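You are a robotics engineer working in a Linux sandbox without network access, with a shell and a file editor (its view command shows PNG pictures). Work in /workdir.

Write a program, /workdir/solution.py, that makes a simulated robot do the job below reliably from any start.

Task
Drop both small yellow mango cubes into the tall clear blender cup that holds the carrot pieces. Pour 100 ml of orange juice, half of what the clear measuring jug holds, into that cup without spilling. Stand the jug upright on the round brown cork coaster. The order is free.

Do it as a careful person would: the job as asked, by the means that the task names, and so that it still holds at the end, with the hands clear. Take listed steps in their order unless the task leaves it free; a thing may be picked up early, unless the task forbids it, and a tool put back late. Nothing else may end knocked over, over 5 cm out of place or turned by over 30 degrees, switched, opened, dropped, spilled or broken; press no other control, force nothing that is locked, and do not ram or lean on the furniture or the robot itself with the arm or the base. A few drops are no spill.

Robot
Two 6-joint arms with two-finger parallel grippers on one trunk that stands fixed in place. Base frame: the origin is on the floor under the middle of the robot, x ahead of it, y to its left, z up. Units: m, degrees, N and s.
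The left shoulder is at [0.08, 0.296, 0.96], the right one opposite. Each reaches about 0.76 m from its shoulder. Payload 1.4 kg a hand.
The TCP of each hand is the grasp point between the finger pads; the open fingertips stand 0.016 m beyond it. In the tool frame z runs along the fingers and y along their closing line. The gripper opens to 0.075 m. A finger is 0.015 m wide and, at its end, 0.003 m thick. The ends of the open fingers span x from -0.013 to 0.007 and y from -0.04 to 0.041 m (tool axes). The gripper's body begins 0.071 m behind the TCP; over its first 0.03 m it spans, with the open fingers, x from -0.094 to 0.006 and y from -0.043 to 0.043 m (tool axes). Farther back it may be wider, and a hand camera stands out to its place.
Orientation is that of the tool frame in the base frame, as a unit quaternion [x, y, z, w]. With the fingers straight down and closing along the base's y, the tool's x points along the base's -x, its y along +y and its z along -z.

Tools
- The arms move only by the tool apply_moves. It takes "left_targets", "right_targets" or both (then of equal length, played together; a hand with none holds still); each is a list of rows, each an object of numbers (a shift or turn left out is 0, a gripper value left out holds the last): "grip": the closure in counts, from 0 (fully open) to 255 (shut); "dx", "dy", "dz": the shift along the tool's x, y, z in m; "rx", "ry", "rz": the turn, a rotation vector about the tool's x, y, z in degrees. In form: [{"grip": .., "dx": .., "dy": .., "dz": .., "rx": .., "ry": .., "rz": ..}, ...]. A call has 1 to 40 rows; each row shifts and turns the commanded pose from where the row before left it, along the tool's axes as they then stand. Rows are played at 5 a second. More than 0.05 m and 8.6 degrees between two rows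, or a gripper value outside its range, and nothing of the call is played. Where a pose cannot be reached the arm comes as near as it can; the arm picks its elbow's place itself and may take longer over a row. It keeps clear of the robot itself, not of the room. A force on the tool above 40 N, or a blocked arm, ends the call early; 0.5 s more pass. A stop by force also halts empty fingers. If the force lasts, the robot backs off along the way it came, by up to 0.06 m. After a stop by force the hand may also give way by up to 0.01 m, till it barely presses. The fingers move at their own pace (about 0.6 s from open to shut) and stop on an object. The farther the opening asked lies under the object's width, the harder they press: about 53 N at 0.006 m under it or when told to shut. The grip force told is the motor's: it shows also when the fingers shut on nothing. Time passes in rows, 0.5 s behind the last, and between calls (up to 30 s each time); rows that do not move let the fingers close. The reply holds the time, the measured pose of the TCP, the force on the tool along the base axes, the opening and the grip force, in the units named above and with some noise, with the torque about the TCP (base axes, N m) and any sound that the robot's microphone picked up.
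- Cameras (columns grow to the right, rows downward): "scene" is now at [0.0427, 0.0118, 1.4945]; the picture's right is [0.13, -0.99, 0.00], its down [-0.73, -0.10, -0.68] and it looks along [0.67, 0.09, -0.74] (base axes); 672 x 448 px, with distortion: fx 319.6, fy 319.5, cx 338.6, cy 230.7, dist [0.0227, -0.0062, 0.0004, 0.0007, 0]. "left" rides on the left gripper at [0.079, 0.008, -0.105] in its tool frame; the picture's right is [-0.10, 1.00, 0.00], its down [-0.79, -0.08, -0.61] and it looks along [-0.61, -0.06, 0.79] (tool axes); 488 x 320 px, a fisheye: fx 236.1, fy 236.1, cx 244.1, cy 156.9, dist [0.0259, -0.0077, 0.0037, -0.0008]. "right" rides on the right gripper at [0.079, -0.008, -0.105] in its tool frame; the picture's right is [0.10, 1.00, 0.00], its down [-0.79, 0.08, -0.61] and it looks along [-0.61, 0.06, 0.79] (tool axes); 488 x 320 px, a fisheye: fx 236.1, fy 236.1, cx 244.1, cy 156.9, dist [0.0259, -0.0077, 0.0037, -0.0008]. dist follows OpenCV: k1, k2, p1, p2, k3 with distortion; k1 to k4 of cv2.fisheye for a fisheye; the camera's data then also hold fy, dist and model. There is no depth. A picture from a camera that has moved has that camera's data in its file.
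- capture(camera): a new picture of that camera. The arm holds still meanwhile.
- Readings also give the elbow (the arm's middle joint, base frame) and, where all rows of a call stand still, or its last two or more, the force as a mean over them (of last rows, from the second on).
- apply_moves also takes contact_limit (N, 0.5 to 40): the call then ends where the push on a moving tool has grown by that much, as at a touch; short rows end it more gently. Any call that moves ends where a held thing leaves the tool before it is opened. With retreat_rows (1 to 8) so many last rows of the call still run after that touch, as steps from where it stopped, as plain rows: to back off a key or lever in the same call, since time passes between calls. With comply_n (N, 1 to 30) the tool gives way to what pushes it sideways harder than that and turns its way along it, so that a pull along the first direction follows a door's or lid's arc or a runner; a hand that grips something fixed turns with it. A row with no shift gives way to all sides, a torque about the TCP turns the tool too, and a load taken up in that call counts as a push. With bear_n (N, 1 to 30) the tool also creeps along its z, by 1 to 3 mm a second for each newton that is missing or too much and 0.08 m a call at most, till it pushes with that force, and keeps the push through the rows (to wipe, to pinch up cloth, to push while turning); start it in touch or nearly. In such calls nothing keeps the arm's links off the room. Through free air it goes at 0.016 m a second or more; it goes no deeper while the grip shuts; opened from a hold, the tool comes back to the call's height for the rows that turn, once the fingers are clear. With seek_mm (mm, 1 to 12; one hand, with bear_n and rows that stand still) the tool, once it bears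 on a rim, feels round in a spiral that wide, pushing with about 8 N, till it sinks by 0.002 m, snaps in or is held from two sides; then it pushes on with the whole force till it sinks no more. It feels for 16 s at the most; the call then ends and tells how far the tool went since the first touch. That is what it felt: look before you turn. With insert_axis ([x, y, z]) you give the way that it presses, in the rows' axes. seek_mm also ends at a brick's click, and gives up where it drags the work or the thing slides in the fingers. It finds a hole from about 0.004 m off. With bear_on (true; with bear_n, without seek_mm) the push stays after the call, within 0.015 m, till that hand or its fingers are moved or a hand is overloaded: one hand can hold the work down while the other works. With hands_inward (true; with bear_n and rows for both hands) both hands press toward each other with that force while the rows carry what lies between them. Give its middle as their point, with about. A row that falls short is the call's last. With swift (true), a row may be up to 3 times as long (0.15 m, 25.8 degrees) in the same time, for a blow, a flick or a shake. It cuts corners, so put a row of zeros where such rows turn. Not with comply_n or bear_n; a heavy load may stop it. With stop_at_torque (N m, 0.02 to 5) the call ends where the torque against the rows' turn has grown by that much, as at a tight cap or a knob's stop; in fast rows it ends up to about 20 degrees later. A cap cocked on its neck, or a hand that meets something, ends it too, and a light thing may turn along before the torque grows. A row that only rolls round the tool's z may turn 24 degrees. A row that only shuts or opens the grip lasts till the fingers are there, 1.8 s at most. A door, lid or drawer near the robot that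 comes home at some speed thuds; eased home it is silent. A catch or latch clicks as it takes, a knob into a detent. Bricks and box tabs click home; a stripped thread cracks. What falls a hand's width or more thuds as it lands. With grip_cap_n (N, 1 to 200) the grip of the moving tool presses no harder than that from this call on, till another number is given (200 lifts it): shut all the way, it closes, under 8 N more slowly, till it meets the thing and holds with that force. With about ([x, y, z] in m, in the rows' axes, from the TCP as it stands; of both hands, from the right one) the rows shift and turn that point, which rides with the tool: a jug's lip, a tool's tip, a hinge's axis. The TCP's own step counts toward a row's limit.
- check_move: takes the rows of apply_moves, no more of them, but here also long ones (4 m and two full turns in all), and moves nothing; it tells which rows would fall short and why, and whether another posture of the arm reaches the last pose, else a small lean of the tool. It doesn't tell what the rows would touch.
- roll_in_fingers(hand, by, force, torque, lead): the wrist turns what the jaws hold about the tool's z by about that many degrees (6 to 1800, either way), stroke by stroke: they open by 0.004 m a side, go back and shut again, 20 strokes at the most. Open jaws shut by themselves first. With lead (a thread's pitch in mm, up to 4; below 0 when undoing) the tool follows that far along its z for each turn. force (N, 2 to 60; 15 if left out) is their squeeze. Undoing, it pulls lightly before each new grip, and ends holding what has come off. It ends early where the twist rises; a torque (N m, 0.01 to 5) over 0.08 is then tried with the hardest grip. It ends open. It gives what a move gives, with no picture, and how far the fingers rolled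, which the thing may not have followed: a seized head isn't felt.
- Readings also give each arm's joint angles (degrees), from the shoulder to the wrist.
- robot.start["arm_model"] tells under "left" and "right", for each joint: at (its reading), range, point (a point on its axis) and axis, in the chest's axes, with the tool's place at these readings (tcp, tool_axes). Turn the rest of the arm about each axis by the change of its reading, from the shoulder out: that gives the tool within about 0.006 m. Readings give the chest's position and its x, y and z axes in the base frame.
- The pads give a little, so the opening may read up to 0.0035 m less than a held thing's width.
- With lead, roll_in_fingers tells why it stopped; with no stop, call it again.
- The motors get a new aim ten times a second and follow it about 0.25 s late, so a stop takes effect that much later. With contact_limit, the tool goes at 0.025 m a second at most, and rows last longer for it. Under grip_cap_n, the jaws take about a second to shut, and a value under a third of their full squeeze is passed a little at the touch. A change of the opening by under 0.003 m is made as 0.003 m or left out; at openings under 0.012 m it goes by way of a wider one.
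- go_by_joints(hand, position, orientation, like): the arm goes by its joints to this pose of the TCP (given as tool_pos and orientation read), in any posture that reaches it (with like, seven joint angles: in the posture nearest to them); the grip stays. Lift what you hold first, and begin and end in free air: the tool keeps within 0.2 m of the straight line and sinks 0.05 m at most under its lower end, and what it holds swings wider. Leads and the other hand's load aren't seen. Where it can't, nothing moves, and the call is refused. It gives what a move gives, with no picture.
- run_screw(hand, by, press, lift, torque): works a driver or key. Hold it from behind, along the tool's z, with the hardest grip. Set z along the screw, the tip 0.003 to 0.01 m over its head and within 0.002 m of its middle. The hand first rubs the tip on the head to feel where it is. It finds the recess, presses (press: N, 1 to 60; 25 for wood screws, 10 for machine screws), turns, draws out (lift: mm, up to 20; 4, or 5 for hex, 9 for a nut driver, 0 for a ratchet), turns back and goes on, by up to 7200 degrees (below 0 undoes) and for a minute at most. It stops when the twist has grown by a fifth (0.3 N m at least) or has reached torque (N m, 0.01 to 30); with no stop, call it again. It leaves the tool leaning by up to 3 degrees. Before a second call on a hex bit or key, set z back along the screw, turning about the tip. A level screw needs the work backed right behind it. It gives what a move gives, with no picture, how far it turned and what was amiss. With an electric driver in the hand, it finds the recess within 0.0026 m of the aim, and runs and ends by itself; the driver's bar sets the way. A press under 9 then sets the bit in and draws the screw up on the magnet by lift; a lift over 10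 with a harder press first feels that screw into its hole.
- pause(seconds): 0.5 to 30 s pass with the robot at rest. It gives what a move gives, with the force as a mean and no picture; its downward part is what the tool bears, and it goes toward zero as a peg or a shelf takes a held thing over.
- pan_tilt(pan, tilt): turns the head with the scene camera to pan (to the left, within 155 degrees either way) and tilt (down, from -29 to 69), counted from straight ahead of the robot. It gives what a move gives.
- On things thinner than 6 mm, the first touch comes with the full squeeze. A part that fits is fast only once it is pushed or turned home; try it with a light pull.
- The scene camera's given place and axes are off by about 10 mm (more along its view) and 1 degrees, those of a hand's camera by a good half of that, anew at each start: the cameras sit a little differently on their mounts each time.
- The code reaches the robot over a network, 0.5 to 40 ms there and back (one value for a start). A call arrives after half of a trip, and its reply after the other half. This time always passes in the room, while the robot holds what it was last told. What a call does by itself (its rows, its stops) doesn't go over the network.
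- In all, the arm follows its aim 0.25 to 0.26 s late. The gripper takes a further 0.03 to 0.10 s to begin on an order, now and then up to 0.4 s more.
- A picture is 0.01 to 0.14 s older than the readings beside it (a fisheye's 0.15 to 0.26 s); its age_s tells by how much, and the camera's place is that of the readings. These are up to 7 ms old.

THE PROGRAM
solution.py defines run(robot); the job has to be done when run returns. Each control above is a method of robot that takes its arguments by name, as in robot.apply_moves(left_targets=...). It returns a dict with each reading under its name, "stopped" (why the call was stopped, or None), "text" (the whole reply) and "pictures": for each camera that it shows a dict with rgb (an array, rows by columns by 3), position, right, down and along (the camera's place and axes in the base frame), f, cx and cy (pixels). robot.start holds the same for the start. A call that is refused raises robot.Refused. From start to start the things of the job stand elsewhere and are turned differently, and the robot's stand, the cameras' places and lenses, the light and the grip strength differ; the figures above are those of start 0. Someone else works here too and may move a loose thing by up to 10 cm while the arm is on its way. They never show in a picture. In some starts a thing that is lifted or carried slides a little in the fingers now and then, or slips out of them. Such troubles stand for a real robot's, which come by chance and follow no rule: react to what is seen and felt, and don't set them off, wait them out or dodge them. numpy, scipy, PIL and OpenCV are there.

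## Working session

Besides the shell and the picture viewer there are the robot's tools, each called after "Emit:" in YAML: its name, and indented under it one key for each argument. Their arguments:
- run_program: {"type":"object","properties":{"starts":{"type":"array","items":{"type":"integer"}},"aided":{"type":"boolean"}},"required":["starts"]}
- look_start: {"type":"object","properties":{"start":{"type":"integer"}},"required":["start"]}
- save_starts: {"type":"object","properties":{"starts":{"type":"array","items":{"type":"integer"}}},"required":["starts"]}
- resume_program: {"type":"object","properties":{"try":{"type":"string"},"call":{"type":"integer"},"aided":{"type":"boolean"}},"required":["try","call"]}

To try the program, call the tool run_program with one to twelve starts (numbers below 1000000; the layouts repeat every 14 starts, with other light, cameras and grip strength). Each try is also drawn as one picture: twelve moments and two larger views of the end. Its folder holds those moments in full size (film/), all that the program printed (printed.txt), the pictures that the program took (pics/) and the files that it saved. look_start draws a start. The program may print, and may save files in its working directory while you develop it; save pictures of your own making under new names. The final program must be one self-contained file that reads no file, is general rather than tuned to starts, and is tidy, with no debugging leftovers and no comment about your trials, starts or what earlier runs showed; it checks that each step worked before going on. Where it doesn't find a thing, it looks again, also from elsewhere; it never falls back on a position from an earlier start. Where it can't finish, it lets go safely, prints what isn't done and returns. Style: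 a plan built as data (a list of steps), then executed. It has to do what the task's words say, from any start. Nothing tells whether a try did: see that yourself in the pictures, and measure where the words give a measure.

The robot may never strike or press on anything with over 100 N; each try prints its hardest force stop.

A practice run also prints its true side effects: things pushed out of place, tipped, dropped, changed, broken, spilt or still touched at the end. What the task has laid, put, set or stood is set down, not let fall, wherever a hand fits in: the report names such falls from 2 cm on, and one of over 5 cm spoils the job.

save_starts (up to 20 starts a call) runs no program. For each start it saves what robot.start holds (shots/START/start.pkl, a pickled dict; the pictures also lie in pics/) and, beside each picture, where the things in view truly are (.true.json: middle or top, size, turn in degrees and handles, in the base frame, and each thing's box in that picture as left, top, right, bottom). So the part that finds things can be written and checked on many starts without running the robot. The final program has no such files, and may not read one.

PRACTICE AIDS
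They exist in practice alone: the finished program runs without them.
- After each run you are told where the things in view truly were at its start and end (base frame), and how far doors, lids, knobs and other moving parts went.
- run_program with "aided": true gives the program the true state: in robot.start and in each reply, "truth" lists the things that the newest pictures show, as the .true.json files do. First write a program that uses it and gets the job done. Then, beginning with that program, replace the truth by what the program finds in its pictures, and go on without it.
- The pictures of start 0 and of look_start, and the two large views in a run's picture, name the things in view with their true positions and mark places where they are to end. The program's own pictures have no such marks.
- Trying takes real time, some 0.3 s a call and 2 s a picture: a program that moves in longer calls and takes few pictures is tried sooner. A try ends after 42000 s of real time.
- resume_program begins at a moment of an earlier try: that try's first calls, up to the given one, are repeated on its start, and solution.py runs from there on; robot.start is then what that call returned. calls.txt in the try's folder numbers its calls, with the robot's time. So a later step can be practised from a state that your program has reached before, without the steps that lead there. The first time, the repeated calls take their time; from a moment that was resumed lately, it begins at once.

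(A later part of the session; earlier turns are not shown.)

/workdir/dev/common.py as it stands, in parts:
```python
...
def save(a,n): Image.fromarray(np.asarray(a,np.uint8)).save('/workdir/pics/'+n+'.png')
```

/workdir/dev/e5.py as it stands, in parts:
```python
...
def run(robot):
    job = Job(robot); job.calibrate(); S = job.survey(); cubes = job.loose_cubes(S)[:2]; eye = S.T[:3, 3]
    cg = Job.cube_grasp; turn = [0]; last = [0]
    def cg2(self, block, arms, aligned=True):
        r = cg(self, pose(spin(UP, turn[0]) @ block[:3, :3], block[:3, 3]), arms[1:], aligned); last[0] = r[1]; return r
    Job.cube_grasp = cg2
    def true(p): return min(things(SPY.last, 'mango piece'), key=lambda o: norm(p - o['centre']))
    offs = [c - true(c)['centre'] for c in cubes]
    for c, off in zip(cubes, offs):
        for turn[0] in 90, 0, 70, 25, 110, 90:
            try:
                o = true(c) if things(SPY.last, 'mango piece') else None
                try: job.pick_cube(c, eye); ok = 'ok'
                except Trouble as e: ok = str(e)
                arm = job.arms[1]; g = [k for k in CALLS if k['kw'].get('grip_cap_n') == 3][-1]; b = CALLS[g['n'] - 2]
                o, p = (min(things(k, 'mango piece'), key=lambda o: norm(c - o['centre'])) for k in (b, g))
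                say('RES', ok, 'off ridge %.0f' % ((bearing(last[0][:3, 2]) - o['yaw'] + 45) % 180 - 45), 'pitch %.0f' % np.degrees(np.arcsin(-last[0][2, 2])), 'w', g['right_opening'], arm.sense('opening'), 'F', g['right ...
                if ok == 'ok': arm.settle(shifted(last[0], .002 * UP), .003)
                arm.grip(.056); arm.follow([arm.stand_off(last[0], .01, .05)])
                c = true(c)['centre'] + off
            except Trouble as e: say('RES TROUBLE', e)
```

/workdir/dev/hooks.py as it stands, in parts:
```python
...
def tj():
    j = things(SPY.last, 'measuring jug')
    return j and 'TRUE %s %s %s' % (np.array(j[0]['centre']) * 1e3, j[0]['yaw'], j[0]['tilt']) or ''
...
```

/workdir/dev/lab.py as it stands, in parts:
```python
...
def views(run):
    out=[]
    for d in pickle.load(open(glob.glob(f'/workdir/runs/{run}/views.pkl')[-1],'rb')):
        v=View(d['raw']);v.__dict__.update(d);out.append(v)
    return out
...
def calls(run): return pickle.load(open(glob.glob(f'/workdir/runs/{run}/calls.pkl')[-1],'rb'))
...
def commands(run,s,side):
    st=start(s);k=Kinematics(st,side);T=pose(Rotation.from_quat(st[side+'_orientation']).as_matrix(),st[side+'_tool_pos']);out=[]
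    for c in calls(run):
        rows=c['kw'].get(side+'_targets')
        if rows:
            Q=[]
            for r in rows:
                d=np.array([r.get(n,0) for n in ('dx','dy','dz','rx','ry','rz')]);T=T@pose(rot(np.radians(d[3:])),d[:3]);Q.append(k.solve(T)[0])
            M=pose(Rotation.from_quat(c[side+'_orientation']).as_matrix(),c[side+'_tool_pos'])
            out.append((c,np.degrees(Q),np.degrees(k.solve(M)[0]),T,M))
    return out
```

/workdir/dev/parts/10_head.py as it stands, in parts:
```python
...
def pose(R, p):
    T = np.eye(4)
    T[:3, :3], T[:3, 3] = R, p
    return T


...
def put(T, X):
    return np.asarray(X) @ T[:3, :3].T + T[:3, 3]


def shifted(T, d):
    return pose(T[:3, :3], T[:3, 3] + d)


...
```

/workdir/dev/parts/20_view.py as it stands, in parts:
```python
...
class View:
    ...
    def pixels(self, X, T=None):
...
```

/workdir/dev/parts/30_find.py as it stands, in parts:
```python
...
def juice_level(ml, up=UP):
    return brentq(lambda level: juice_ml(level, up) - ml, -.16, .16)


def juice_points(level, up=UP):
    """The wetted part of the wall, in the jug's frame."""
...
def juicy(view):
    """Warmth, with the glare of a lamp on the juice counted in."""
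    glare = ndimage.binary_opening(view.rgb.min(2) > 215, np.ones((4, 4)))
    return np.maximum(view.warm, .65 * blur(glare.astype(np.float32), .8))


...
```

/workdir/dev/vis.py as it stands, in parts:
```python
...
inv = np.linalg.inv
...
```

```bash
cd /workdir; for s in 2 10 0; do echo == $s; cat runs/008_start$s/out.txt; done
```

```text
== 2
#13 survey  cup [526.6   1.8] juice [506.2 262.   32.1] coaster [ 355.1 -216.9] cubes [ 651.5 -310.6] [ 601.8 -105.8]
#17 find_handle  2 77 lead 0.21 [505.5 262.2  33.4] 221.8 ml TRUE [511. 273. 972.] 75.0 0
#19 find_handle  3 77 lead 0.53 [505.7 262.8  32.4] 214.6 ml TRUE [511. 273. 972.] 75.0 0
#19 plan_lifts left az -27.0 side 1 pours False [436. 180. 900.] 110
#23 find_rim  0.83 az -22.9 side 1 [ 4.   0.  37.2  1.1  0.5 -4.1] [511.3 275.1 972.5] yaw 77 tilt 0.2 TRUE [511. 273. 972.] 75.0 0
#32 grip left 0 15 -> 0.0074 17.7 [ 1.6 -0.1  3.6 -0.1 -0.8  0.1]
#33 grip left 0 200 -> 0.0074 17.6 [ 1.6 -0.2  3.6 -0.1 -0.8  0.1]
#35 find_rim  1.04 az -29.9 side 1 [-0.7  0.   7.4  5.   3.4 -0.1] [508.6 277.7 994.8] yaw 80 tilt 4.7 TRUE [509. 273. 997.] 80.0 5
#37 find_rim  1.28 az -28.2 side 1 [-1.4 -0.   2.3  1.8  6.8 -1.4] [ 429.3  206.6 1010.7] yaw 109 tilt 5.2 TRUE [ 432.  198. 1009.] 109.0 5
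#40 find_rim  1.47 az -28.4 side 1 [-1.4 -0.   2.2  2.   6.9 -1.3] [428.2 196.5 985.4] yaw 110 tilt 0.6 TRUE [430. 188. 984.] 110.0 0
#45 grip left 0.036 200 -> 0.0361 0.0 [-0.3 -0.2  1.6  0.3 -0.2 -0.4]
#46 stand_jug [436. 180. 900.] t 66.5
#48 survey  cup [528.    1.7] juice [435.3 175.6  33. ] coaster [ 355.1 -216.8] cubes [ 651.1 -310.8] [ 601.8 -105.8]
#52 find_handle  2 112 lead 0.34 [434.8 176.5  32.8] 217.4 ml TRUE [432. 187. 972.] 110.0 0
#54 find_handle  3 111 lead 0.53 [435.2 176.7  32.4] 214.6 ml TRUE [432. 187. 972.] 110.0 0
#54 plan_lifts right az 27.0 side 1 pours True [ 355.1 -216.8  906. ] 80
#59 find_rim  1.20 az 31.4 side 1 [-3.8  0.  36.6  0.3  0.5 -1.9] [430.9 197.5 973.7] yaw 107 tilt 0.1 TRUE [432. 187. 972.] 110.0 0
#67 grip right 0 15 -> 0.0077 36.0 [ 2.3 -1.4  0.6 -0.  -0.6 -0.8]
#68 grip right 0 200 -> 0.0077 36.4 [ 2.3 -1.4  0.6 -0.1 -0.7 -0.7]
#70 find_rim  1.23 az 22.7 side 1 [-2.2 -0.  -0.1  2.3  2.3  2.1] [ 424.5  197.1 1017.6] yaw 111 tilt 4.6 TRUE [ 429.  192. 1016.] 110.0 4
#74 find_rim  1.15 az 21.6 side 1 [-1.6  0.   0.2  2.3  2.3  2.3] [ 439.4  149.3 1025.4] yaw 121 tilt 1.4 TRUE [ 444.  146. 1024.] 119.0 2
#76 check_cup  True [528.6   3.6] [0.09, 0.69] [-0.1  0. ]
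#79 find_rim  1.09 az 22.6 side 1 [-0.1 -0.  -0.7  1.6  2.7 -0.2] [ 452.   136.8 1114.8] yaw 121 tilt 34.8 TRUE [ 455.  133. 1112.] 117.0 35
#83 find_rim  1.12 az 21.8 side 1 [ 0.4 -0.  -1.6  2.4  3.3  0.7] [ 467.3  111.  1147.5] yaw 120 tilt 54.4 TRUE [ 468.  108. 1145.] 115.0 53
#86 measure_tipped_juice  193.2 ml [ 0.2 -0.6 -0.1] 0.84 tilt 55.3 lip [-7.9 13.1 30.2]  54
#88 measure_tipped_juice  185.7 ml [-1.3 -1.1  0.4] 0.82 tilt 64.5 lip [-8.3 10.3 22.7]  63
#90 measure_tipped_juice  172.1 ml [-0.7 -0.9  1. ] 0.80 tilt 67.0 lip [-7.9  8.6 24.8]  66
#92 measure_tipped_juice  104.5 ml [-22.8   1.8   0.9] 0.80 tilt 70.1 lip [-9.3  9.1 29.1]  69
#94 find_rim  1.13 az 24.1 side 1 [ 0.2 -0.  -1.9  2.2  3.2 -0.5] [ 467.3  103.  1152.2] yaw 118 tilt 57.9 TRUE [ 469.  101. 1147.] 115.0 57
#100 measure_tipped_juice  139.6 ml [-0.8  1.  -0.8] 0.94 tilt 59.1 lip [-6.8 11.2 24.8]  58
#102 measure_tipped_juice  139.3 ml [ 0.6  2.1 -0.9] 0.75 tilt 67.6 lip [-6.7 12.2 22.4]  67
#104 measure_tipped_juice  94.3 ml [-30.8   5.9  -0.2] 0.80 tilt 69.6 lip [-6.6 12.5 20.7]  69
#106 find_rim  1.13 az 22.1 side 1 [ 0.2  0.  -1.5  2.2  2.9 -0.3] [ 472.1  109.9 1141.2] yaw 123 tilt 59.7 TRUE [ 473.  107. 1139.] 115.0 59
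#111 measure_tipped_juice  140.4 ml [0.4 0.9 0.1] 0.79 tilt 62.3 lip [-7.4 10.4 23.7]  62
#113 measure_tipped_juice  135.5 ml [-0.   1.2  0.8] 0.81 tilt 68.1 lip [-8.   9.9 24.8]  68
#115 measure_tipped_juice  99.1 ml [-20.4   3.7   1. ] 0.75 tilt 70.0 lip [-8.5  9.8 27.3]  69
#117 find_rim  1.07 az 22.2 side 1 [ 0.4 -0.  -2.7  2.9  4.   0.4] [ 469.2  102.8 1149.7] yaw 117 tilt 62.0 TRUE [ 470.  100. 1146.] 111.0 60
#123 measure_tipped_juice  127.5 ml [ 0.3  0.  -1.5] 0.82 tilt 62.6 lip [-5.7 11.5 21.5]  61
#125 measure_tipped_juice  129.4 ml [-0.6  1.   0.5] 0.85 tilt 68.6 lip [-5.9 13.2 25.8]  67
#127 measure_tipped_juice  85.8 ml [-29.9   4.7  -0.2] 0.78 tilt 70.4 lip [-5.  12.8 27.3]  68
#129 find_rim  1.08 az 21.4 side 1 [ 0.5  0.  -1.2  2.3  2.6  0.2] [ 471.3  105.9 1148. ] yaw 122 tilt 60.1 TRUE [ 472.  103. 1145.] 114.0 60
#134 measure_tipped_juice  127.7 ml [0.2 1.6 0.2] 0.90 tilt 63.0 lip [-5.2 11.3 18.7]  63
#136 measure_tipped_juice  122.1 ml [-0.3  1.9  1.4] 0.74 tilt 68.7 lip [-6.2  7.3 20. ]  68
#138 measure_tipped_juice  120.8 ml [-0.1  1.4  1.6] 0.85 tilt 69.9 lip [-6.5  7.3 22.6]  69
#140 measure_tipped_juice  109.4 ml [0.7 1.2 1.3] 0.79 tilt 71.4 lip [-8.4  8.8 22.9]  71
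#142 measure_tipped_juice  101.2 ml [-0.4  1.3  2. ] 0.80 tilt 72.0 lip [-8.4  8.  24.1]  72
#144 measure_tipped_juice  96.1 ml [-0.4  1.3  1.7] 0.79 tilt 72.6 lip [-9.1  7.6 23.4]  72
#146 find_rim  1.06 az 23.7 side 1 [ 0.5 -0.  -1.8  2.3  3.1 -0.8] [ 473.7  100.4 1148.5] yaw 115 tilt 64.5 TRUE [ 473.   96. 1146.] 109.0 64
#150 measure_tipped_juice  96.9 ml [ 0.1 -0.7 -0.2] 0.85 tilt 65.8 lip [-6.4  9.5 18.6]  65
#152 plan_lifts right az 23.7 side 1 pours False [ 355.1 -216.8  906. ] 90
#155 find_rim  1.24 az 19.3 side 1 [ 2.3 -0.   6.3  8.8  3.6 -2.7] [ 359.5 -194.2 1007.2] yaw 96 tilt 6.4 TRUE [ 364. -194. 1006.] 88.0 6
#158 find_rim  1.01 az 21.5 side 1 [ 2.7 -0.   3.3  9.4  5.6 -2.7] [ 354.7 -197.7  992.9] yaw 88 tilt 2.2 TRUE [ 359. -200.  989.] 82.0 1
#163 grip right 0.036 200 -> 0.0361 0.0 [-0.5  0.   3.   0.2 -0.1 -0. ]
#164 stand_jug [ 355.1 -216.8  906. ] t 287.8
#166 survey  cup [527.4   1.5] juice [ 349.  -212.9   33. ] coaster [ 355.1 -216.8] cubes [ 651.  -310.8] [ 601.7 -105.8]
== 10
#13 survey  cup [528.8  -1.9] juice [469.2 284.3  31.6] coaster [ 459.7 -232.4] cubes [ 608.6 -256.4] [ 645.9 -314. ]
#17 place  left 299 [ 2.3  4.8  3.6  0.5 -0.9  0.2]
#17 find_handle  2 -123 lead 0.11 [468.9 284.   32.2] 212.4 ml TRUE [463. 274. 972.] -126.0 0
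#19 find_handle  3 -124 lead 0.64 [469.1 284.7  31.6] 208.0 ml TRUE [463. 274. 972.] -126.0 0
#19 plan_lifts left az 65.0 side -1 pours False [380. 180. 900.] 160
#23 find_rim  1.07 az 66.6 side -1 [-3.5 -0.  40.6  0.2  0.5  1.1] [459.  270.9 972.9] yaw -127 tilt 0.1 TRUE [463. 274. 972.] -126.0 0
#29 grip left 0 15 -> 0.0078 34.6 [-0.3  2.4 -0.1  0.6 -0.1  0.2]
#30 grip left 0 200 -> 0.0078 35.0 [-0.3  2.5 -0.1  0.6 -0.1  0.2]
#32 find_rim  0.72 az 68.0 side -1 [-4.1  0.   2.5  2.2 -0.2 -3.8] [ 456.   262.9 1001.4] yaw -125 tilt 2.5 TRUE [ 463.  268. 1003.] -124.0 2
#34 find_rim  0.81 az 67.4 side -1 [-3.2 -0.   0.9  1.7  0.5 -3.3] [ 360.1  184.1 1007.8] yaw 160 tilt 1.7 TRUE [ 367.  182. 1008.] 161.0 3
#37 find_rim  0.95 az 65.0 side -1 [-2.8 -0.  -0.4  0.4  1.2 -4. ] [361.3 184.2 986.7] yaw 163 tilt 1.6 TRUE [368. 184. 986.] 161.0 2
#42 grip left 0.036 200 -> 0.0357 0.2 [-0.5  0.4  1.6  0.2 -0.1 -0.1]
#43 stand_jug [380. 180. 900.] t 62.9
#45 survey  cup [527.2  -1.7] juice [381.8 178.2  31.9] coaster [ 459.7 -232.5] cubes [ 608.4 -256.4] [ 645.3 -313.8]
#49 find_handle  2 157 lead 0.27 [381.7 178.8  32.2] 212.4 ml TRUE [371. 186. 972.] 158.0 0
#51 find_handle  3 158 lead 0.36 [381.8 178.9  31.9] 210.2 ml TRUE [371. 186. 972.] 158.0 0
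#51 plan_lifts right az 27.0 side 1 pours True [ 459.7 -232.5  906. ] 70
#57 place  right 196 [-5.9  1.4 -0.4 -0.1 -0.6 -0.7]
#57 find_rim  1.61 az 21.7 side 1 [ 6.5 -0.  31.1  0.3  0.6  1.8] [367.5 183.9 973.4] yaw 161 tilt 0.0 TRUE [371. 186. 972.] 158.0 0
#64 grip right 0 15 -> 0.0073 14.9 [ 0.2  0.5 -0.9  0.1  0.3  0.3]
#65 grip right 0 200 -> 0.0073 14.8 [ 0.2  0.5 -0.9  0.1  0.3  0.3]
#67 find_rim  1.21 az 25.1 side 1 [-1.2 -0.  -0.5  0.3  3.1  0.8] [ 362.5  182.3 1011.6] yaw 161 tilt 2.9 TRUE [ 367.  185. 1010.] 158.0 3
#71 find_rim  1.21 az 23.2 side 1 [-0.2 -0.  -0.6  0.6  4.3  1.2] [ 462.   146.7 1040.4] yaw 116 tilt 1.5 TRUE [ 466.  147. 1040.] 112.0 1
#72 place  left 267 [-3.5 -1.5  5.5  1.2 -0.6 -0.3]
#73 check_cup  True [525.8   0.4] [0.14, 0.8] [ 0. -0.]
#77 find_rim  1.12 az 21.2 side 1 [-1.1  0.   0.9  1.5  0.9  1. ] [ 466.7  142.5 1105.8] yaw 115 tilt 31.2 TRUE [ 471.  144. 1106.] 109.0 31
#83 find_rim  1.24 az 24.7 side 1 [-1.3  0.   0.9  1.3  0.4  0.2] [ 474.6  112.7 1152.5] yaw 110 tilt 53.2 TRUE [ 478.  114. 1150.] 106.0 53
#88 measure_tipped_juice  191.6 ml [3.9 0.  0.8] 0.94 tilt 55.9 lip [-6.2 12.4 30.3]  56
#90 measure_tipped_juice  179.4 ml [ 0.2 -0.   2. ] 0.89 tilt 64.4 lip [-6.6 10.  21.1]  65
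#92 measure_tipped_juice  145.7 ml [-0.1 -0.2  2.3] 0.91 tilt 67.6 lip [-7.3  9.6 24.5]  68
#94 measure_tipped_juice  120.6 ml [-0.7 -0.   3.8] 0.97 tilt 69.5 lip [-8.3 10.  25. ]  70
#96 measure_tipped_juice  78.3 ml [-26.9   3.6   2.8] 0.96 tilt 71.3 lip [-9.9 10.9 27.1]  71
#98 find_rim  1.25 az 23.0 side 1 [-1.3 -0.   1.1  1.5  0.   1.7] [ 479.3  102.2 1146.2] yaw 113 tilt 61.8 TRUE [ 483.  104. 1146.] 107.0 62
#101 measure_tipped_juice  102.4 ml [0.2 1.4 2.1] 0.85 tilt 63.5 lip [-6.5  8.4 19.8]  64
#103 measure_tipped_juice  98.3 ml [-0.2  2.4  3.8] 0.94 tilt 69.4 lip [-7.7 10.1 23.7]  70
#105 measure_tipped_juice  98.3 ml [-0.2  2.4  4.5] 0.97 tilt 69.8 lip [-7.9 10.2 24.9]  70
#107 measure_tipped_juice  96.6 ml [-0.1  2.4  3.9] 0.96 tilt 70.1 lip [-8.2 10.2 23.6]  70
#109 measure_tipped_juice  98.9 ml [-0.2  2.3  4. ] 0.96 tilt 70.1 lip [-8.  10.1 23.4]  70
#111 measure_tipped_juice  94.0 ml [-0.4  2.4  3.8] 0.94 tilt 70.8 lip [-8.8 11.2 24.3]  71
#113 find_rim  1.24 az 24.0 side 1 [-1.8 -0.   0.8  1.5  0.   0.9] [ 479.7  103.5 1150.8] yaw 112 tilt 64.3 TRUE [ 483.  104. 1147.] 106.0 64
#116 measure_tipped_juice  99.2 ml [ 0.2  0.6 -1.4] 0.85 tilt 65.8 lip [-5.6 10.3 19.9]  66
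#118 plan_lifts right az 24.0 side 1 pours False [ 459.7 -232.5  906. ] 80
#121 find_rim  1.13 az 26.4 side 1 [-1.6 -0.  -0.3  1.5  2.3 -0.2] [ 460.5 -210.8 1009.1] yaw 79 tilt 2.0 TRUE [ 461. -213. 1008.] 78.0 2
#124 find_rim  1.05 az 27.9 side 1 [-1.5  0.  -0.4  1.5  2.3 -0.8] [ 463.2 -214.3  991.4] yaw 79 tilt 0.3 TRUE [ 462. -217.  991.] 79.0 0
#131 grip right 0.036 200 -> 0.0358 0.1 [-0.3  0.3  1.9  0.1  0.1 -0.1]
#132 stand_jug [ 459.7 -232.5  906. ] t 225.1
#134 survey  cup [526.6  -1.8] juice [ 455.3 -231.8   25.1] coaster [ 459.7 -232.5] cubes [ 651.6 -317.5]
== 0
#13 survey  cup [528.7   4.5] juice [430.7 218.9  33. ] coaster [410.5 -28.5] cubes [ 587.5 -288.8] [ 623.8 -152.6]
#17 place  left 419 [-2.8  6.7  0.2  0.8  0.6  0. ]
#17 find_handle  2 76 lead 0.14 [430.6 220.3  33.5] 222.9 ml TRUE [436. 229. 972.] 75.0 0
#19 find_handle  3 76 lead 0.44 [431.  220.4  32.6] 215.7 ml TRUE [436. 229. 972.] 75.0 0
#19 plan_lifts left az 27.0 side 1 pours False [ 436. -184.  900.] 30
#23 place  left 310 [-2.1  5.7  2.5  0.7  0.7  0.1]
#23 find_rim  1.00 az 40.9 side 1 [-0.8  0.  39.1  0.6 -1.1 -5.6] [439.9 243.7 972.7] yaw 67 tilt 0.3 TRUE [436. 229. 972.] 75.0 0
#28 grip left 0 15 -> 0.0077 34.4 [ 2.2 -4.4  2.  -0.6 -0.5 -0.6]
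#29 grip left 0 200 -> 0.0077 35.0 [ 2.2 -4.3  2.  -0.7 -0.5 -0.5]
#31 find_rim  1.19 az 29.2 side 1 [-4.7  0.  -1.  -0.5  2.  -0.4] [ 434.   245.9 1002.1] yaw 69 tilt 2.2 TRUE [ 429.  235. 1001.] 73.0 2
#33 place  left 407 [-5.5 -3.6 -4.9  0.1  0.3  0. ]
#33 find_rim  1.05 az 25.8 side 1 [-2.4 -0.  -0.8 -0.1  2.4  1.7] [ 439.  -177.6 1005.3] yaw 31 tilt 0.3 TRUE [ 435. -186. 1005.] 33.0 1
#38 find_rim  1.10 az 23.2 side 1 [-1.4 -0.  -0.7 -0.3  2.2  1.5] [ 450.3 -175.   987. ] yaw 33 tilt 0.3 TRUE [ 448. -183.  986.] 32.0 1
#45 grip left 0.036 200 -> 0.0354 0.1 [-2.5  0.5  2.3  0.4 -0.1 -0.1]
#46 stand_jug [ 436. -184.  900.] t 69.5
#48 survey  cup [529.    4.3] juice [ 432.7 -183.1   30.2] coaster [410.6 -28.6] cubes [ 588.4 -289.7] [ 623.1 -152.7]
#52 find_handle  2 28 lead 0.14 [ 432.1 -183.1   31.1] 204.2 ml TRUE [ 446. -182.  972.] 29.0 0
#54 find_handle  3 29 lead 0.28 [ 432.2 -182.8   31. ] 203.1 ml TRUE [ 446. -182.  972.] 29.0 0
#54 plan_lifts right az 36.0 side 1 pours True [410.6 -28.6 906. ] 90
#58 find_rim  1.05 az 21.7 side 1 [ 4.4  0.  37.1  0.7  0.4  4.5] [ 435.8 -174.5  973.5] yaw 38 tilt 0.2 TRUE [ 446. -182.  972.] 29.0 0
#58 TROUBLE the jug is no longer where it was
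#61 survey  cup [528.6   4.3] juice [ 432.8 -183.1   30.2] coaster [410.6 -28.6] cubes [ 623.6 -152.6] [ 589.  -290.2]
#65 find_handle  2 28 lead 0.16 [ 432.1 -183.1   31.1] 203.8 ml TRUE [ 446. -182.  972.] 29.0 0
#67 find_handle  3 29 lead 0.28 [ 432.2 -182.8   31. ] 203.1 ml TRUE [ 446. -182.  972.] 29.0 0
#67 plan_lifts right az 36.0 side 1 pours True [410.6 -28.6 906. ] 90
#71 find_rim  1.03 az 25.0 side 1 [ 8.2 -0.  38.8  0.3 -0.3  0.6] [ 439.5 -178.8  972.1] yaw 39 tilt 0.2 TRUE [ 446. -182.  972.] 29.0 0
#71 TROUBLE the jug is no longer where it was
#74 survey  cup [529.7   4.4] juice [ 432.8 -183.1   30.1] coaster [410.6 -28.7] cubes [ 588.1 -290. ] [ 623.2 -152.7]
#78 find_handle  2 28 lead 0.14 [ 432.1 -183.1   31.1] 204.2 ml TRUE [ 446. -182.  972.] 29.0 0
#80 find_handle  3 29 lead 0.27 [ 432.2 -182.8   31. ] 203.1 ml TRUE [ 446. -182.  972.] 29.0 0
#80 plan_lifts right az 36.0 side 1 pours True [410.6 -28.7 906. ] 90
#84 find_rim  1.02 az 29.6 side 1 [ 6.5 -0.  40.4  0.  -0.2 -2. ] [ 442.  -178.7  971.8] yaw 37 tilt 0.2 TRUE [ 446. -182.  972.] 29.0 0
#89 grip right 0 15 -> 0.0079 35.5 [ 1.3 -0.7  0.6 -0.3  0.2  0. ]
#90 grip right 0 200 -> 0.0079 35.9 [ 1.3 -0.9  0.6 -0.3  0.2 -0.1]
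#92 find_rim  1.03 az 40.2 side 1 [-0.2  0.  -0.   0.6  2.5  1.3] [ 445.1 -175.2 1001.1] yaw 27 tilt 2.3 TRUE [ 444. -182. 1001.] 23.0 2
#96 place  right 266 [-4.9  3.8 -5.9 -0.5  0.8 -0. ]
#96 find_rim  0.95 az 43.3 side 1 [-0.1  0.  -0.8  0.3  2.9  0.3] [ 469.   165.  1035.8] yaw 105 tilt 1.7 TRUE [ 468.  157. 1036.] 104.0 1
#97 place  left 261 [ 0.7  1.6  6.8 -1.1 -0.7  0. ]
#98 check_cup  True [535.4   2.1] [0.17, 0.6] [-0.2  0.1]
#101 place  right False 
#101 find_rim  0.98 az 43.6 side 1 [ 0.2  0.  -1.6 -0.   3.4 -0.4] [ 488.5  147.7 1110.8] yaw 107 tilt 34.6 TRUE [ 487.  138. 1111.] 105.0 34
#105 place  right False 
#105 find_rim  1.03 az 43.3 side 1 [-1.  -0.  -2.5  1.   4.   0.6] [ 494.6  118.4 1153.9] yaw 107 tilt 55.8 TRUE [ 493.  109. 1153.] 105.0 54
#110 measure_tipped_juice  189.6 ml [-0.  -7.6 -0.1] 0.93 tilt 56.8 lip [-4.1 13.  27.6]  55
#112 measure_tipped_juice  184.0 ml [-0.2 -7.8 -0.7] 0.88 tilt 64.1 lip [-1.8 11.3 17.7]  62
#114 measure_tipped_juice  183.4 ml [-0.2 -7.6 -1.2] 0.93 tilt 67.1 lip [-3.  10.7 17.8]  65
#116 measure_tipped_juice  149.3 ml [-0.3 -7.7 -0.9] 0.89 tilt 70.1 lip [-3.  10.3 19. ]  68
#118 measure_tipped_juice  109.3 ml [-0.4 -7.5  1.1] 0.79 tilt 72.9 lip [-2.6 11.2 17.6]  71
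#120 measure_tipped_juice  96.7 ml [-0.4 -7.5  0.3] 0.85 tilt 73.6 lip [-3.3 11.1 17. ]  71
#122 measure_tipped_juice  95.4 ml [-0.4 -7.7  0. ] 0.91 tilt 74.0 lip [-3.6 10.7 16.6]  72
#124 measure_tipped_juice  90.2 ml [-0.3 -8.1 -0.2] 0.93 tilt 74.2 lip [-3.5 10.9 16.2]  72
#126 place  right False 
#126 find_rim  0.95 az 42.1 side 1 [-1.3 -0.  -2.2  1.5  3.3  1.1] [ 505.2  107.1 1150.4] yaw 110 tilt 64.6 TRUE [ 505.   96. 1150.] 107.0 63
#132 measure_tipped_juice  88.7 ml [-0.1 -9.2 -0.5] 0.86 tilt 66.2 lip [-2.  11.4 17.5]  64
#134 plan_lifts right az 42.1 side 1 pours False [410.6 -28.7 906. ] 90
#137 find_rim  0.81 az 47.2 side 1 [-0.4 -0.  -2.4  1.1  3.8 -0.8] [ 413.3   -7.3 1012.8] yaw 87 tilt 1.6 TRUE [ 410.  -18. 1012.] 88.0 1
#141 find_rim  0.86 az 48.0 side 1 [ 0.2 -0.  -1.   1.3  3.   0.5] [410.4 -14.6 990.7] yaw 88 tilt 0.6 TRUE [407. -23. 990.] 91.0 1
#146 grip right 0.036 200 -> 0.0354 0.1 [-0.1 -0.7  1.2  0.2 -0.2  0.1]
#147 stand_jug [410.6 -28.7 906. ] t 258.6
#149 survey  cup [547.3   4.5] juice [406.8 -29.3  21. ] coaster [410.6 -28.7] cubes [ 586.9 -289. ] [ 623.5 -152.9]
```

View /workdir/runs/008_start2/film.png

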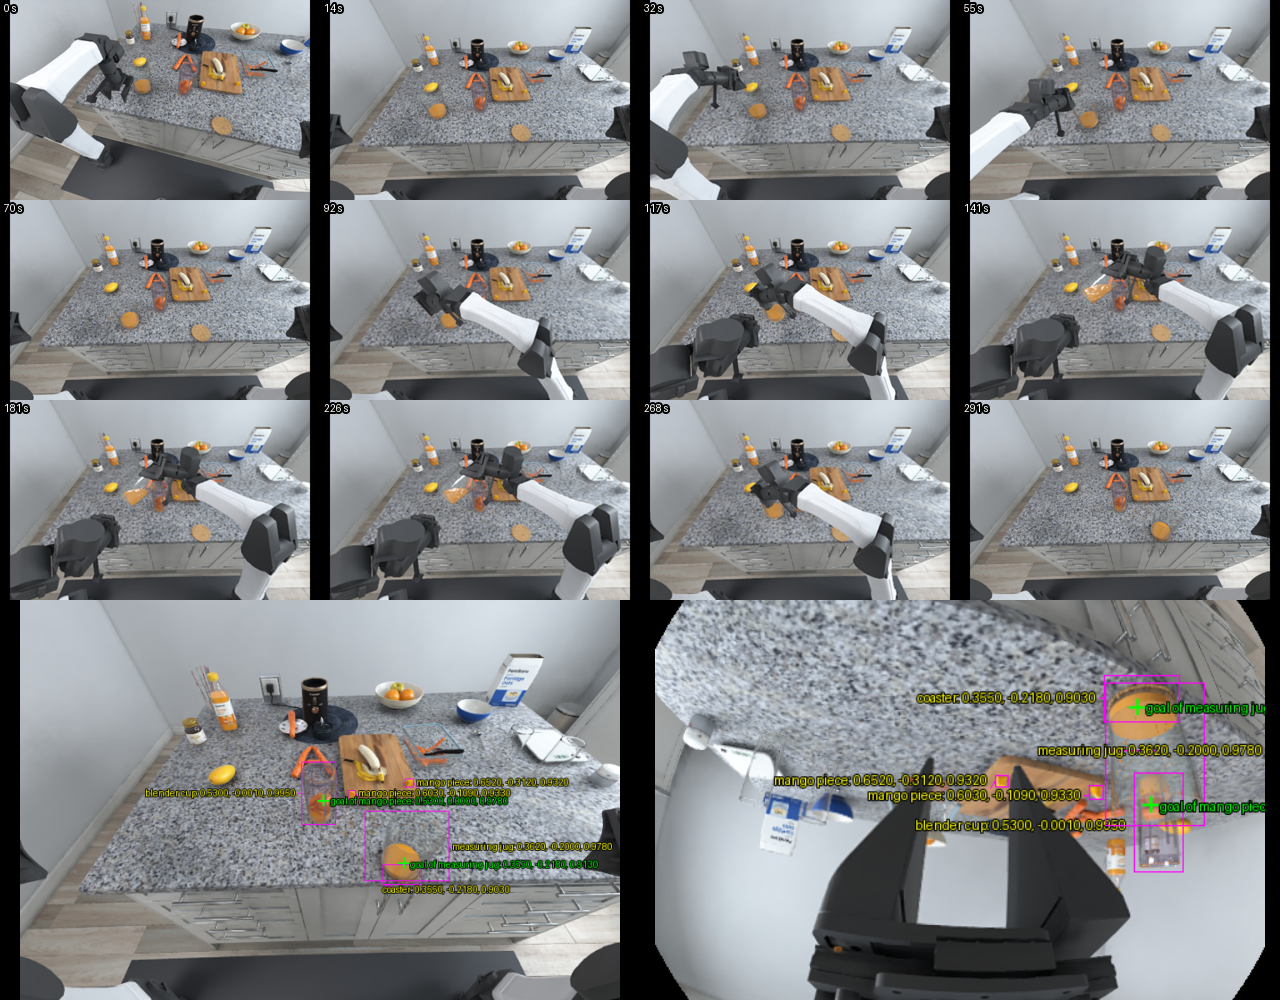

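```bash
cd /workdir/dev; cat > t1.py <<'E'
from lab import *
ims=[]
for run,cs in (('008_start2',(86,90,92,102,104,144)),('008_start10',(88,94,96)),('008_start0',(110,118,132))):
    for v in views(run):
        if v.tag=='wedge' and v.call in cs:
            up=v.jug[2,:3]
            X=put(shifted(v.jug,v.off),juice_points(juice_level(v.ml,up),up))
            c=v.pixels(put(v.jug,[-.03,0,.08])).astype(int)
            im=np.clip(v.rgb,0,255).astype(np.uint8)
            k=3
            x0,y0=max(c[0]-85,0),max(c[1]-55,0)
            im=cv2.resize(np.ascontiguousarray(im[y0:y0+110,x0:x0+170]),None,fx=k,fy=k,interpolation=cv2.INTER_CUBIC)
            h=cv2.convexHull(((v.pixels(X)-[x0,y0]+.5)*k).astype(np.int32))
            for p in h[::2,0]: cv2.circle(im,tuple(p.tolist()),1,(0,255,0),-1)
            im=np.ascontiguousarray(im[::-1,::-1]); cv2.putText(im,f'{run} {v.call} {v.ml:.0f}',(3,12),0,.5,(255,0,0))
            ims.append(cv2.resize(im,(510,330)))
save(np.concatenate([np.concatenate(ims[i:i+3],1) for i in range(0,12,3)]),'z')
E
python3 t1.py
```

```text
(no output)
```

View /workdir/pics/z.png

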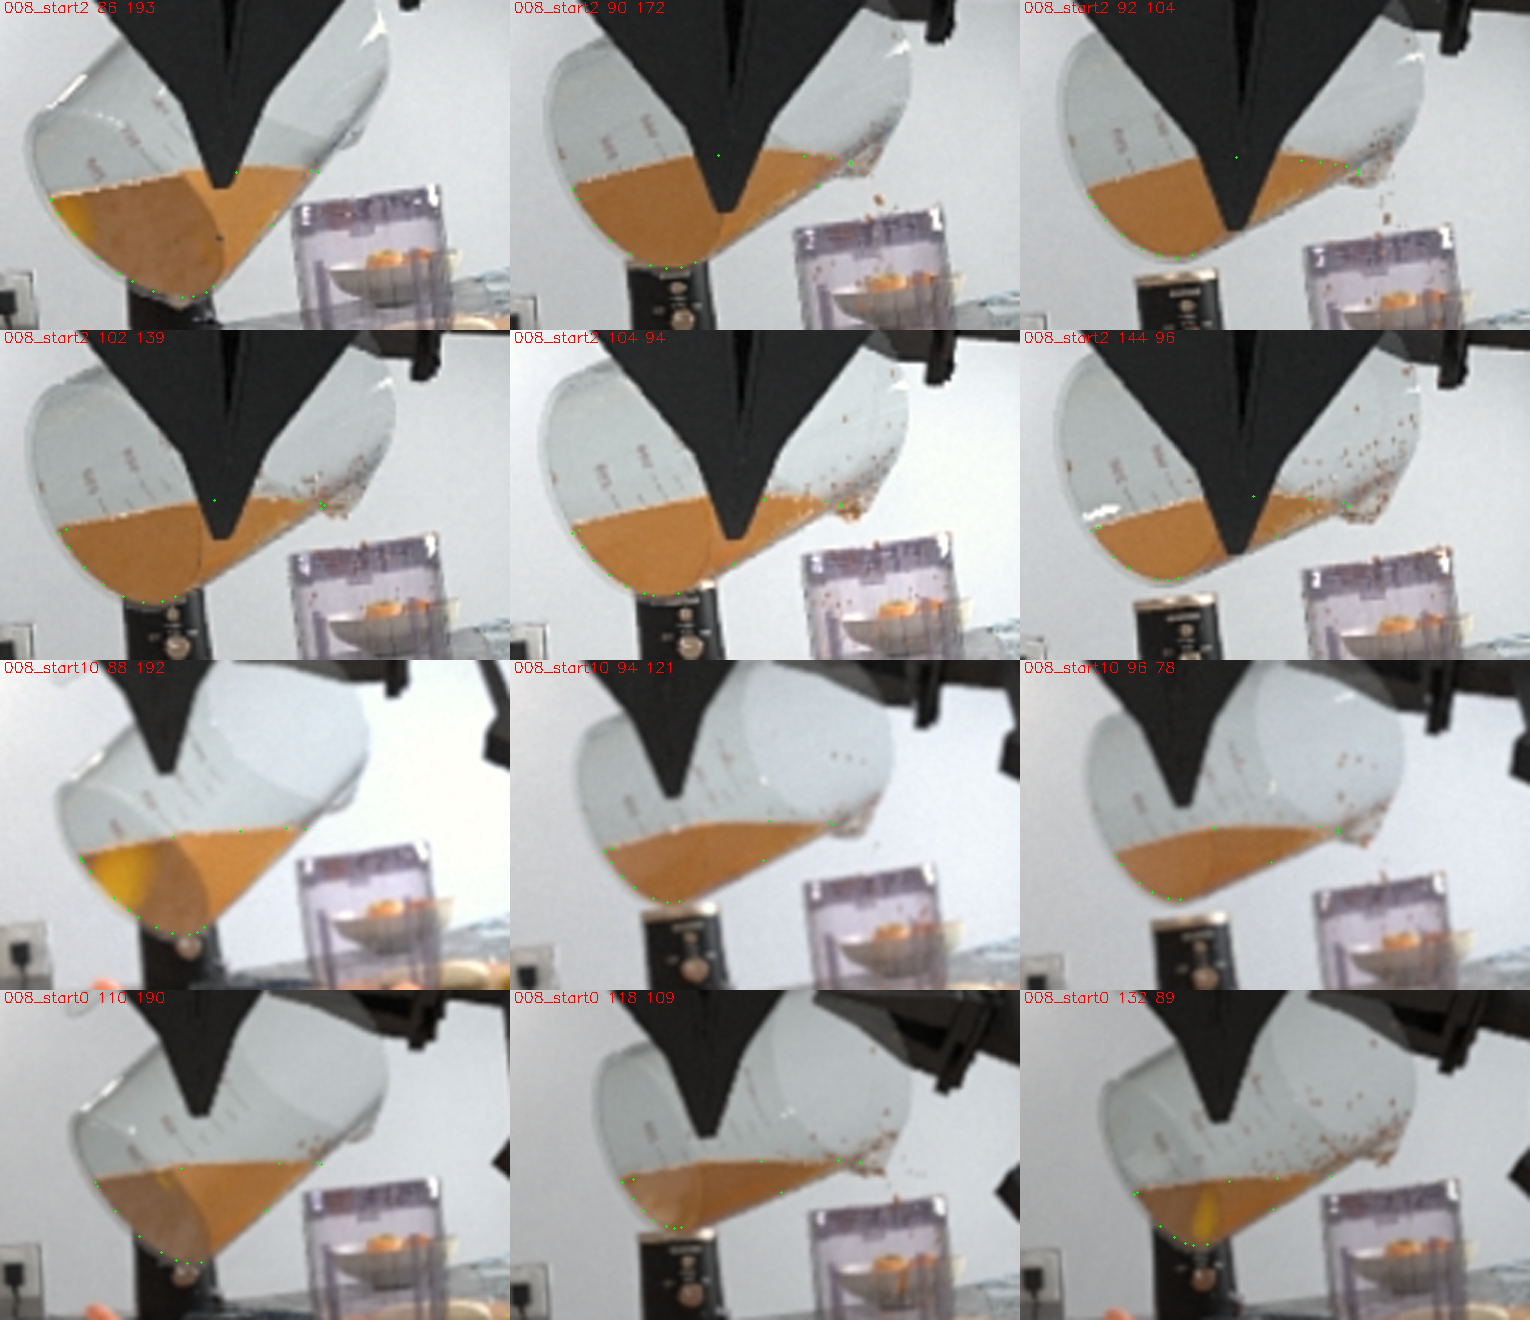

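```bash
cd /workdir/dev; cat > slide.py <<'E'
from lab import *
run=sys.argv[1]; side=sys.argv[2]; a,b=int(sys.argv[3]),int(sys.argv[4])
for c in calls(run):
    if a<=c['n']<=b:
        j=[o for o in c.get('truth') or [] if o['name']=='measuring jug']
        M=pose(Rotation.from_quat(c[side+'_orientation']).as_matrix(),c[side+'_tool_pos'])
        print(c['n'],c['clock'],c['name'][:5],'/'.join(c['at'][-3:]),'open',c[side+'_opening'],c[side+'_finger_force'],'F',c[side+'_force'], *( [np.array(j[0]['centre'])*1e3,j[0]['yaw'],j[0]['tilt'],'inhand',put(inv(M),j[0]['centre'])*1e3] if j else []))
E
python3 slide.py 008_start2 right 143 164; python3 slide.py 008_start2 left 30 46; python3 - <<'E'
import sys; sys.path.insert(0,'/workdir/dev')
from lab import *
c=calls('008_start2')[152]; print(c['text']); print([o for o in c['truth'] if 'jug' in o['name']])
E
```

```text
143 250.9 apply tip/follow/_send open 0.0069 31.2 F [0.1, 0.3, -0.9] [ 471.   93. 1172.] 106.0 72 inhand [ 54.4 -36.5  43.3]
30 41.9 apply settle/follow/_send open 0.036 1.0 F [4.0, 0.8, 1.4] [511. 273. 972.] 75.0 0 inhand [ 57.9 -39.6  19.7]
31 43.1 apply settle/follow/_send open 0.036 0.2 F [3.0, 1.7, 1.7] [511. 273. 972.] 75.0 0 inhand [ 57.6 -39.4  19.5]
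32 46.0 apply lift_jug/grip/_send open 0.0074 17.7 F [1.9, 0.2, 1.6] [511. 272. 973.] 77.0 0 inhand [ 57.5 -39.3  19.7]
33 47.0 apply lift_jug/grip/_send open 0.0074 17.6 F [2.0, 1.7, 0.4] [511. 272. 973.] 77.0 0 inhand [ 57.6 -39.2  19.7]
34 49.1 apply lift_jug/follow/_send open 0.0071 16.9 F [-4.4, -1.5, -6.1] [509. 273. 997.] 80.0 5 inhand [ 60.6 -32.7  27.1]
clock: 274.4
left_tool_pos: [0.2501, 0.4776, 1.1097]
left_orientation: [0.089, 0.95, -0.018, 0.299]
left_force: [0.1, -2.4, -2.3]
left_wrist_torque: [-0.02, -0.04, 0.03]
left_opening: 0.0
left_finger_force: 40.6
left_joint angles: [-54.6, -7.9, 0.0, 83.1, 87.5, 59.3, -60.6]
left_elbow: [0.0511, 0.2871, 1.222]
right_tool_pos: [0.3292, -0.1649, 1.0724]
right_orientation: [-0.258, 0.839, 0.108, 0.466]
right_force: [1.9, 0.7, -1.1]
right_wrist_torque: [0.13, 0.03, 0.0]
right_opening: 0.0042
right_finger_force: 58.3
right_joint angles: [25.4, -32.7, 0.0, 123.3, 32.3, 86.1, -6.6]
right_elbow: [-0.0511, -0.3529, 1.1817]
right joints allow a turn about the tool's z of: [130.0, -110.0]
chest position: [0.0, 0.0002, 0.9599]
chest axes: [[1.0, 0.0, 0.0], [0.0, 1.0, 0.0], [0.0, 0.0, 1.0]]
head pan, tilt: [0.1, 48.1]
[{'name': 'measuring jug', 'centre': [0.364, -0.194, 1.006], 'size': [0.173, 0.12, 0.145], 'yaw': 88.0, 'tilt': 6, 'foot_top_z': [0.923, 1.088], 'handles': [[0.366, -0.115, 1.018]]}]Traceback (most recent call last):
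  File "/workdir/dev/slide.py", line 6, in <module>
    M=pose(Rotation.from_quat(c[side+'_orientation']).as_matrix(),c[side+'_tool_pos'])
                              ~^^^^^^^^^^^^^^^^^^^^^
KeyError: 'right_orientation'
Traceback (most recent call last):
  File "/workdir/dev/slide.py", line 6, in <module>
    M=pose(Rotation.from_quat(c[side+'_orientation']).as_matrix(),c[side+'_tool_pos'])
                              ~^^^^^^^^^^^^^^^^^^^^^
KeyError: 'left_orientation'
```

```bash
cd /workdir/dev; sed -i "s/if a<=c\['n'\]<=b:/if a<=c['n']<=b and side+'_orientation' in c:/" slide.py; python3 slide.py 008_start2 right 66 80;  python3 slide.py 008_start2 right 143 164; python3 slide.py 008_start2 left 34 46
```

```text
66 102.4 apply settle/follow/_send open 0.036 0.0 F [6.0, 11.0, 3.3] [432. 187. 972.] 110.0 0 inhand [ 55.5 -43.7  32. ]
67 105.3 apply lift_jug/grip/_send open 0.0077 36.0 F [2.0, 1.9, 0.4] [431. 187. 973.] 109.0 0 inhand [ 55.2 -38.7  31.3]
68 106.3 apply lift_jug/grip/_send open 0.0077 36.4 F [2.4, 1.8, 0.0] [431. 187. 973.] 109.0 0 inhand [ 55.3 -38.6  31.3]
69 108.8 apply lift_jug/follow/_send open 0.007 32.3 F [-2.8, -5.7, -6.6] [ 429.  192. 1016.] 110.0 4 inhand [ 56.6 -36.5  37.2]
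71 111.6 apply travel/follow/_send open 0.007 31.6 F [0.1, 1.5, -5.3] [ 443.  146. 1023.] 119.0 2 inhand [ 56.3 -32.9  38.5]
72 112.5 apply pour/grip/_send open 0.007 31.8 F [-0.7, 0.0, -5.4] [ 443.  146. 1023.] 119.0 2 inhand [ 56.4 -32.8  38.5]
73 115.7 apply travel/follow/_send open 0.007 31.2 F [0.1, 0.9, -5.6] [ 444.  146. 1024.] 119.0 2 inhand [ 55.8 -33.2  38.8]
77 118.6 apply settle/follow/_send open 0.007 31.8 F [-2.9, -2.5, -7.3] [ 446.  146. 1035.] 119.0 1 inhand [ 55.4 -32.8  38.1]
78 122.4 apply tip/follow/_send open 0.0069 31.6 F [6.2, 5.4, 1.3] [ 455.  133. 1112.] 117.0 35 inhand [ 57.4 -37.2  40.8]
80 124.5 apply settle/follow/_send open 0.0069 30.9 F [5.7, 3.7, 0.7] [ 457.  131. 1111.] 116.0 35 inhand [ 56.3 -38.5  40. ]
143 250.9 apply tip/follow/_send open 0.0069 31.2 F [0.1, 0.3, -0.9] [ 471.   93. 1172.] 106.0 72 inhand [ 54.4 -36.5  43.3]
145 253.5 apply tip/follow/_send open 0.0069 30.7 F [1.1, -0.3, -5.3] [ 473.   96. 1146.] 109.0 64 inhand [ 53.  -39.3  41.4]
147 255.5 apply settle/follow/_send open 0.0069 30.4 F [7.6, 3.4, -1.3] [ 471.   98. 1153.] 111.0 65 inhand [ 54.7 -37.5  43.2]
148 256.6 apply settle/follow/_send open 0.0069 31.1 F [2.2, 1.0, -2.4] [ 469.   98. 1155.] 113.0 65 inhand [ 54.2 -37.3  43.3]
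149 258.6 apply poise/follow/_send open 0.0069 30.6 F [2.3, 3.0, -0.9] [ 469.   98. 1155.] 113.0 65 inhand [ 54.2 -37.6  43.2]
151 264.3 apply tip/follow/_send open 0.0049 58.0 F [-2.5, -4.6, -4.9] [ 453.  147. 1038.] 117.0 5 inhand [ 54.2 -37.4  46.2]
152 267.6 apply travel/follow/_send open 0.0049 58.3 F [-3.2, -4.4, -5.7] [ 453.  148. 1038.] 117.0 5 inhand [ 54.  -37.1  46.8]
153 274.4 apply travel/follow/_send open 0.0042 58.3 F [1.9, 0.7, -1.1] [ 364. -194. 1006.] 88.0 6 inhand [ 50.3 -39.2  49. ]
156 277.2 apply settle/follow/_send open 0.0042 57.8 F [-0.8, 0.4, -1.6] [ 357. -201.  991.] 82.0 0 inhand [ 50.3 -40.3  48.3]
157 278.4 apply settle/follow/_send open 0.0042 58.2 F [-2.4, -1.0, -5.4] [ 359. -200.  989.] 82.0 1 inhand [ 50.1 -40.2  49.3]
159 280.6 apply settle/follow/_send open 0.0041 57.7 F [1.2, -0.3, 0.0] [ 357. -201.  981.] 83.0 3 inhand [ 50.7 -40.7  48.6]
160 281.8 apply settle/follow/_send open 0.0041 57.9 F [1.7, 2.8, -0.2] [ 358. -200.  980.] 84.0 2 inhand [ 50.3 -39.2  48.4]
161 283.1 apply stand_jug/follow/_send open 0.0041 57.5 F [0.7, 0.9, 0.0] [ 361. -198.  980.] 84.0 2 inhand [ 49.9 -39.3  48.2]
162 284.7 apply stand_jug/follow/_send open 0.0041 57.8 F [0.6, 0.2, 1.1] [ 361. -198.  980.] 84.0 2 inhand [ 49.5 -40.7  48.3]
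163 285.8 apply stand_jug/grip/_send open 0.0361 0.0 F [0.4, -0.4, 0.5] [ 362. -200.  978.] 84.0 0 inhand [ 47.  -41.5  50.9]
164 287.8 apply stand_jug/follow/_send open 0.0361 0.0 F [-2.1, -1.8, -5.7] [ 362. -200.  978.] 84.0 0 inhand [ 81.8 -37.1  81.5]
34 49.1 apply lift_jug/follow/_send open 0.0071 16.9 F [-4.4, -1.5, -6.1] [509. 273. 997.] 80.0 5 inhand [ 60.6 -32.7  27.1]
36 52.4 apply travel/follow/_send open 0.0071 16.0 F [6.7, -0.2, -0.1] [ 432.  198. 1009.] 109.0 5 inhand [ 60.1 -33.4  28.2]
38 54.7 apply settle/follow/_send open 0.0071 16.6 F [3.8, -0.8, -2.3] [429. 189. 984.] 110.0 1 inhand [ 60.6 -34.7  27.5]
39 55.8 apply settle/follow/_send open 0.0071 16.6 F [3.5, -1.2, -1.2] [430. 188. 985.] 110.0 0 inhand [ 60.4 -34.5  26.3]
41 57.9 apply settle/follow/_send open 0.0071 16.4 F [-2.1, -0.9, -2.8] [431. 187. 978.] 110.0 0 inhand [ 60.6 -35.1  27.1]
42 59.0 apply settle/follow/_send open 0.0071 16.4 F [-0.6, -0.7, -2.9] [431. 188. 978.] 110.0 1 inhand [ 60.4 -34.9  26.4]
43 60.6 apply stand_jug/follow/_send open 0.0071 17.1 F [1.4, -1.0, -1.3] [431. 188. 973.] 110.0 1 inhand [ 60.2 -35.   26.8]
44 62.5 apply stand_jug/follow/_send open 0.0071 16.2 F [0.7, -0.7, 1.5] [431. 188. 973.] 110.0 1 inhand [ 59.4 -35.9  26.5]
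45 64.5 apply stand_jug/grip/_send open 0.0361 0.0 F [-0.3, 0.1, -0.6] [432. 187. 972.] 110.0 0 inhand [ 59.6 -36.5  28.2]
46 66.5 apply stand_jug/follow/_send open 0.0361 0.1 F [-6.3, 0.8, -4.9] [432. 187. 972.] 110.0 0 inhand [ 98.6 -29.1  54.5]
```

```bash
cd /workdir/dev; cat > gf.py <<'E'
from lab import *
for run in sys.argv[1:]:
  for side in ('left','right'):
    last=None;out=[]
    for c in calls(run):
        if side+'_opening' in c and .001<c[side+'_opening']<.012:
            x=(c[side+'_opening'],c[side+'_finger_force'])
            if last is None or abs(x[0]-last[0])>.00025 or abs(x[1]-last[1])>3: out.append(f"#{c['n']} t{c['clock']} {x[0]*1e3:.1f}mm {x[1]}N"); last=x
        elif side+'_opening' in c: last=None
    print(run,side,'; '.join(out))
E
python3 gf.py 008_start2 008_start10 008_start0; ls ../runs/005*; grep -n "grip\|open" ../runs/005*/out.txt | head -20; sed -n 1,200p ../runs/005_start2/calls.txt | cut -c1-150 | tail -32
```

```text
008_start2 left #32 t46.0 7.4mm 17.7N; #34 t49.1 7.1mm 16.9N
008_start2 right #67 t105.3 7.7mm 36.0N; #69 t108.8 7.0mm 32.3N; #151 t264.3 4.9mm 58.0N; #153 t274.4 4.2mm 58.3N
008_start10 left #29 t41.8 7.8mm 34.6N
008_start10 right #64 t100.7 7.3mm 14.9N; #76 t120.4 6.9mm 12.2N
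008_start0 left #28 t40.8 7.7mm 34.4N
008_start0 right #89 t149.2 7.9mm 35.5N; #127 t224.2 7.5mm 33.8N
calls.txt
film
film.png
out.txt
pics
printed.txt
solution.py
views.pkl
5:#26 grip right 0 4 -> 0 2.5 [ 0.6  0.7 -2.9 -0.1 -0.1  0. ]
10:#48 grip right 0 4 -> 0.0211 5.6 [ 0.   0.5 -3.9  0.1  0.3  0.2]
16:#77 grip left 0 15 -> 0.0081 39.0 [ 1.  -0.7  0.3  0.1 -0.3 -0.2]
17:#78 grip left 0 200 -> 0.0081 39.2 [ 1.  -0.7  0.3  0.1 -0.3 -0.2]
63:#184 grip left 0.036 200 -> 0.0363 0.1 [-1.2 -2.1  4.3 -0.8 -0.1 -0.6]
167 223.9 s capture
168 224.1 s capture
169 229.4 s apply_moves
170 233.9 s apply_moves
171 244.7 s apply_moves
172 245.9 s apply_moves
173 245.9 s capture
174 248.8 s apply_moves
175 249.9 s apply_moves
176 250.0 s capture
177 252.5 s apply_moves
178 253.7 s apply_moves
179 254.8 s apply_moves
180 256.0 s apply_moves
181 257.3 s apply_moves
182 260.5 s apply_moves
183 261.6 s apply_moves
184 263.6 s apply_moves
185 266.0 s apply_moves
186 272.1 s apply_moves
187 272.1 s capture
188 272.5 s capture
189 275.8 s apply_moves
190 275.8 s capture
191 277.1 s capture
192 278.2 s apply_moves
193 280.6 s apply_moves
194 280.6 s capture
195 283.8 s apply_moves
196 283.9 s capture
197 287.4 s apply_moves
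198 290.4 s apply_moves
```

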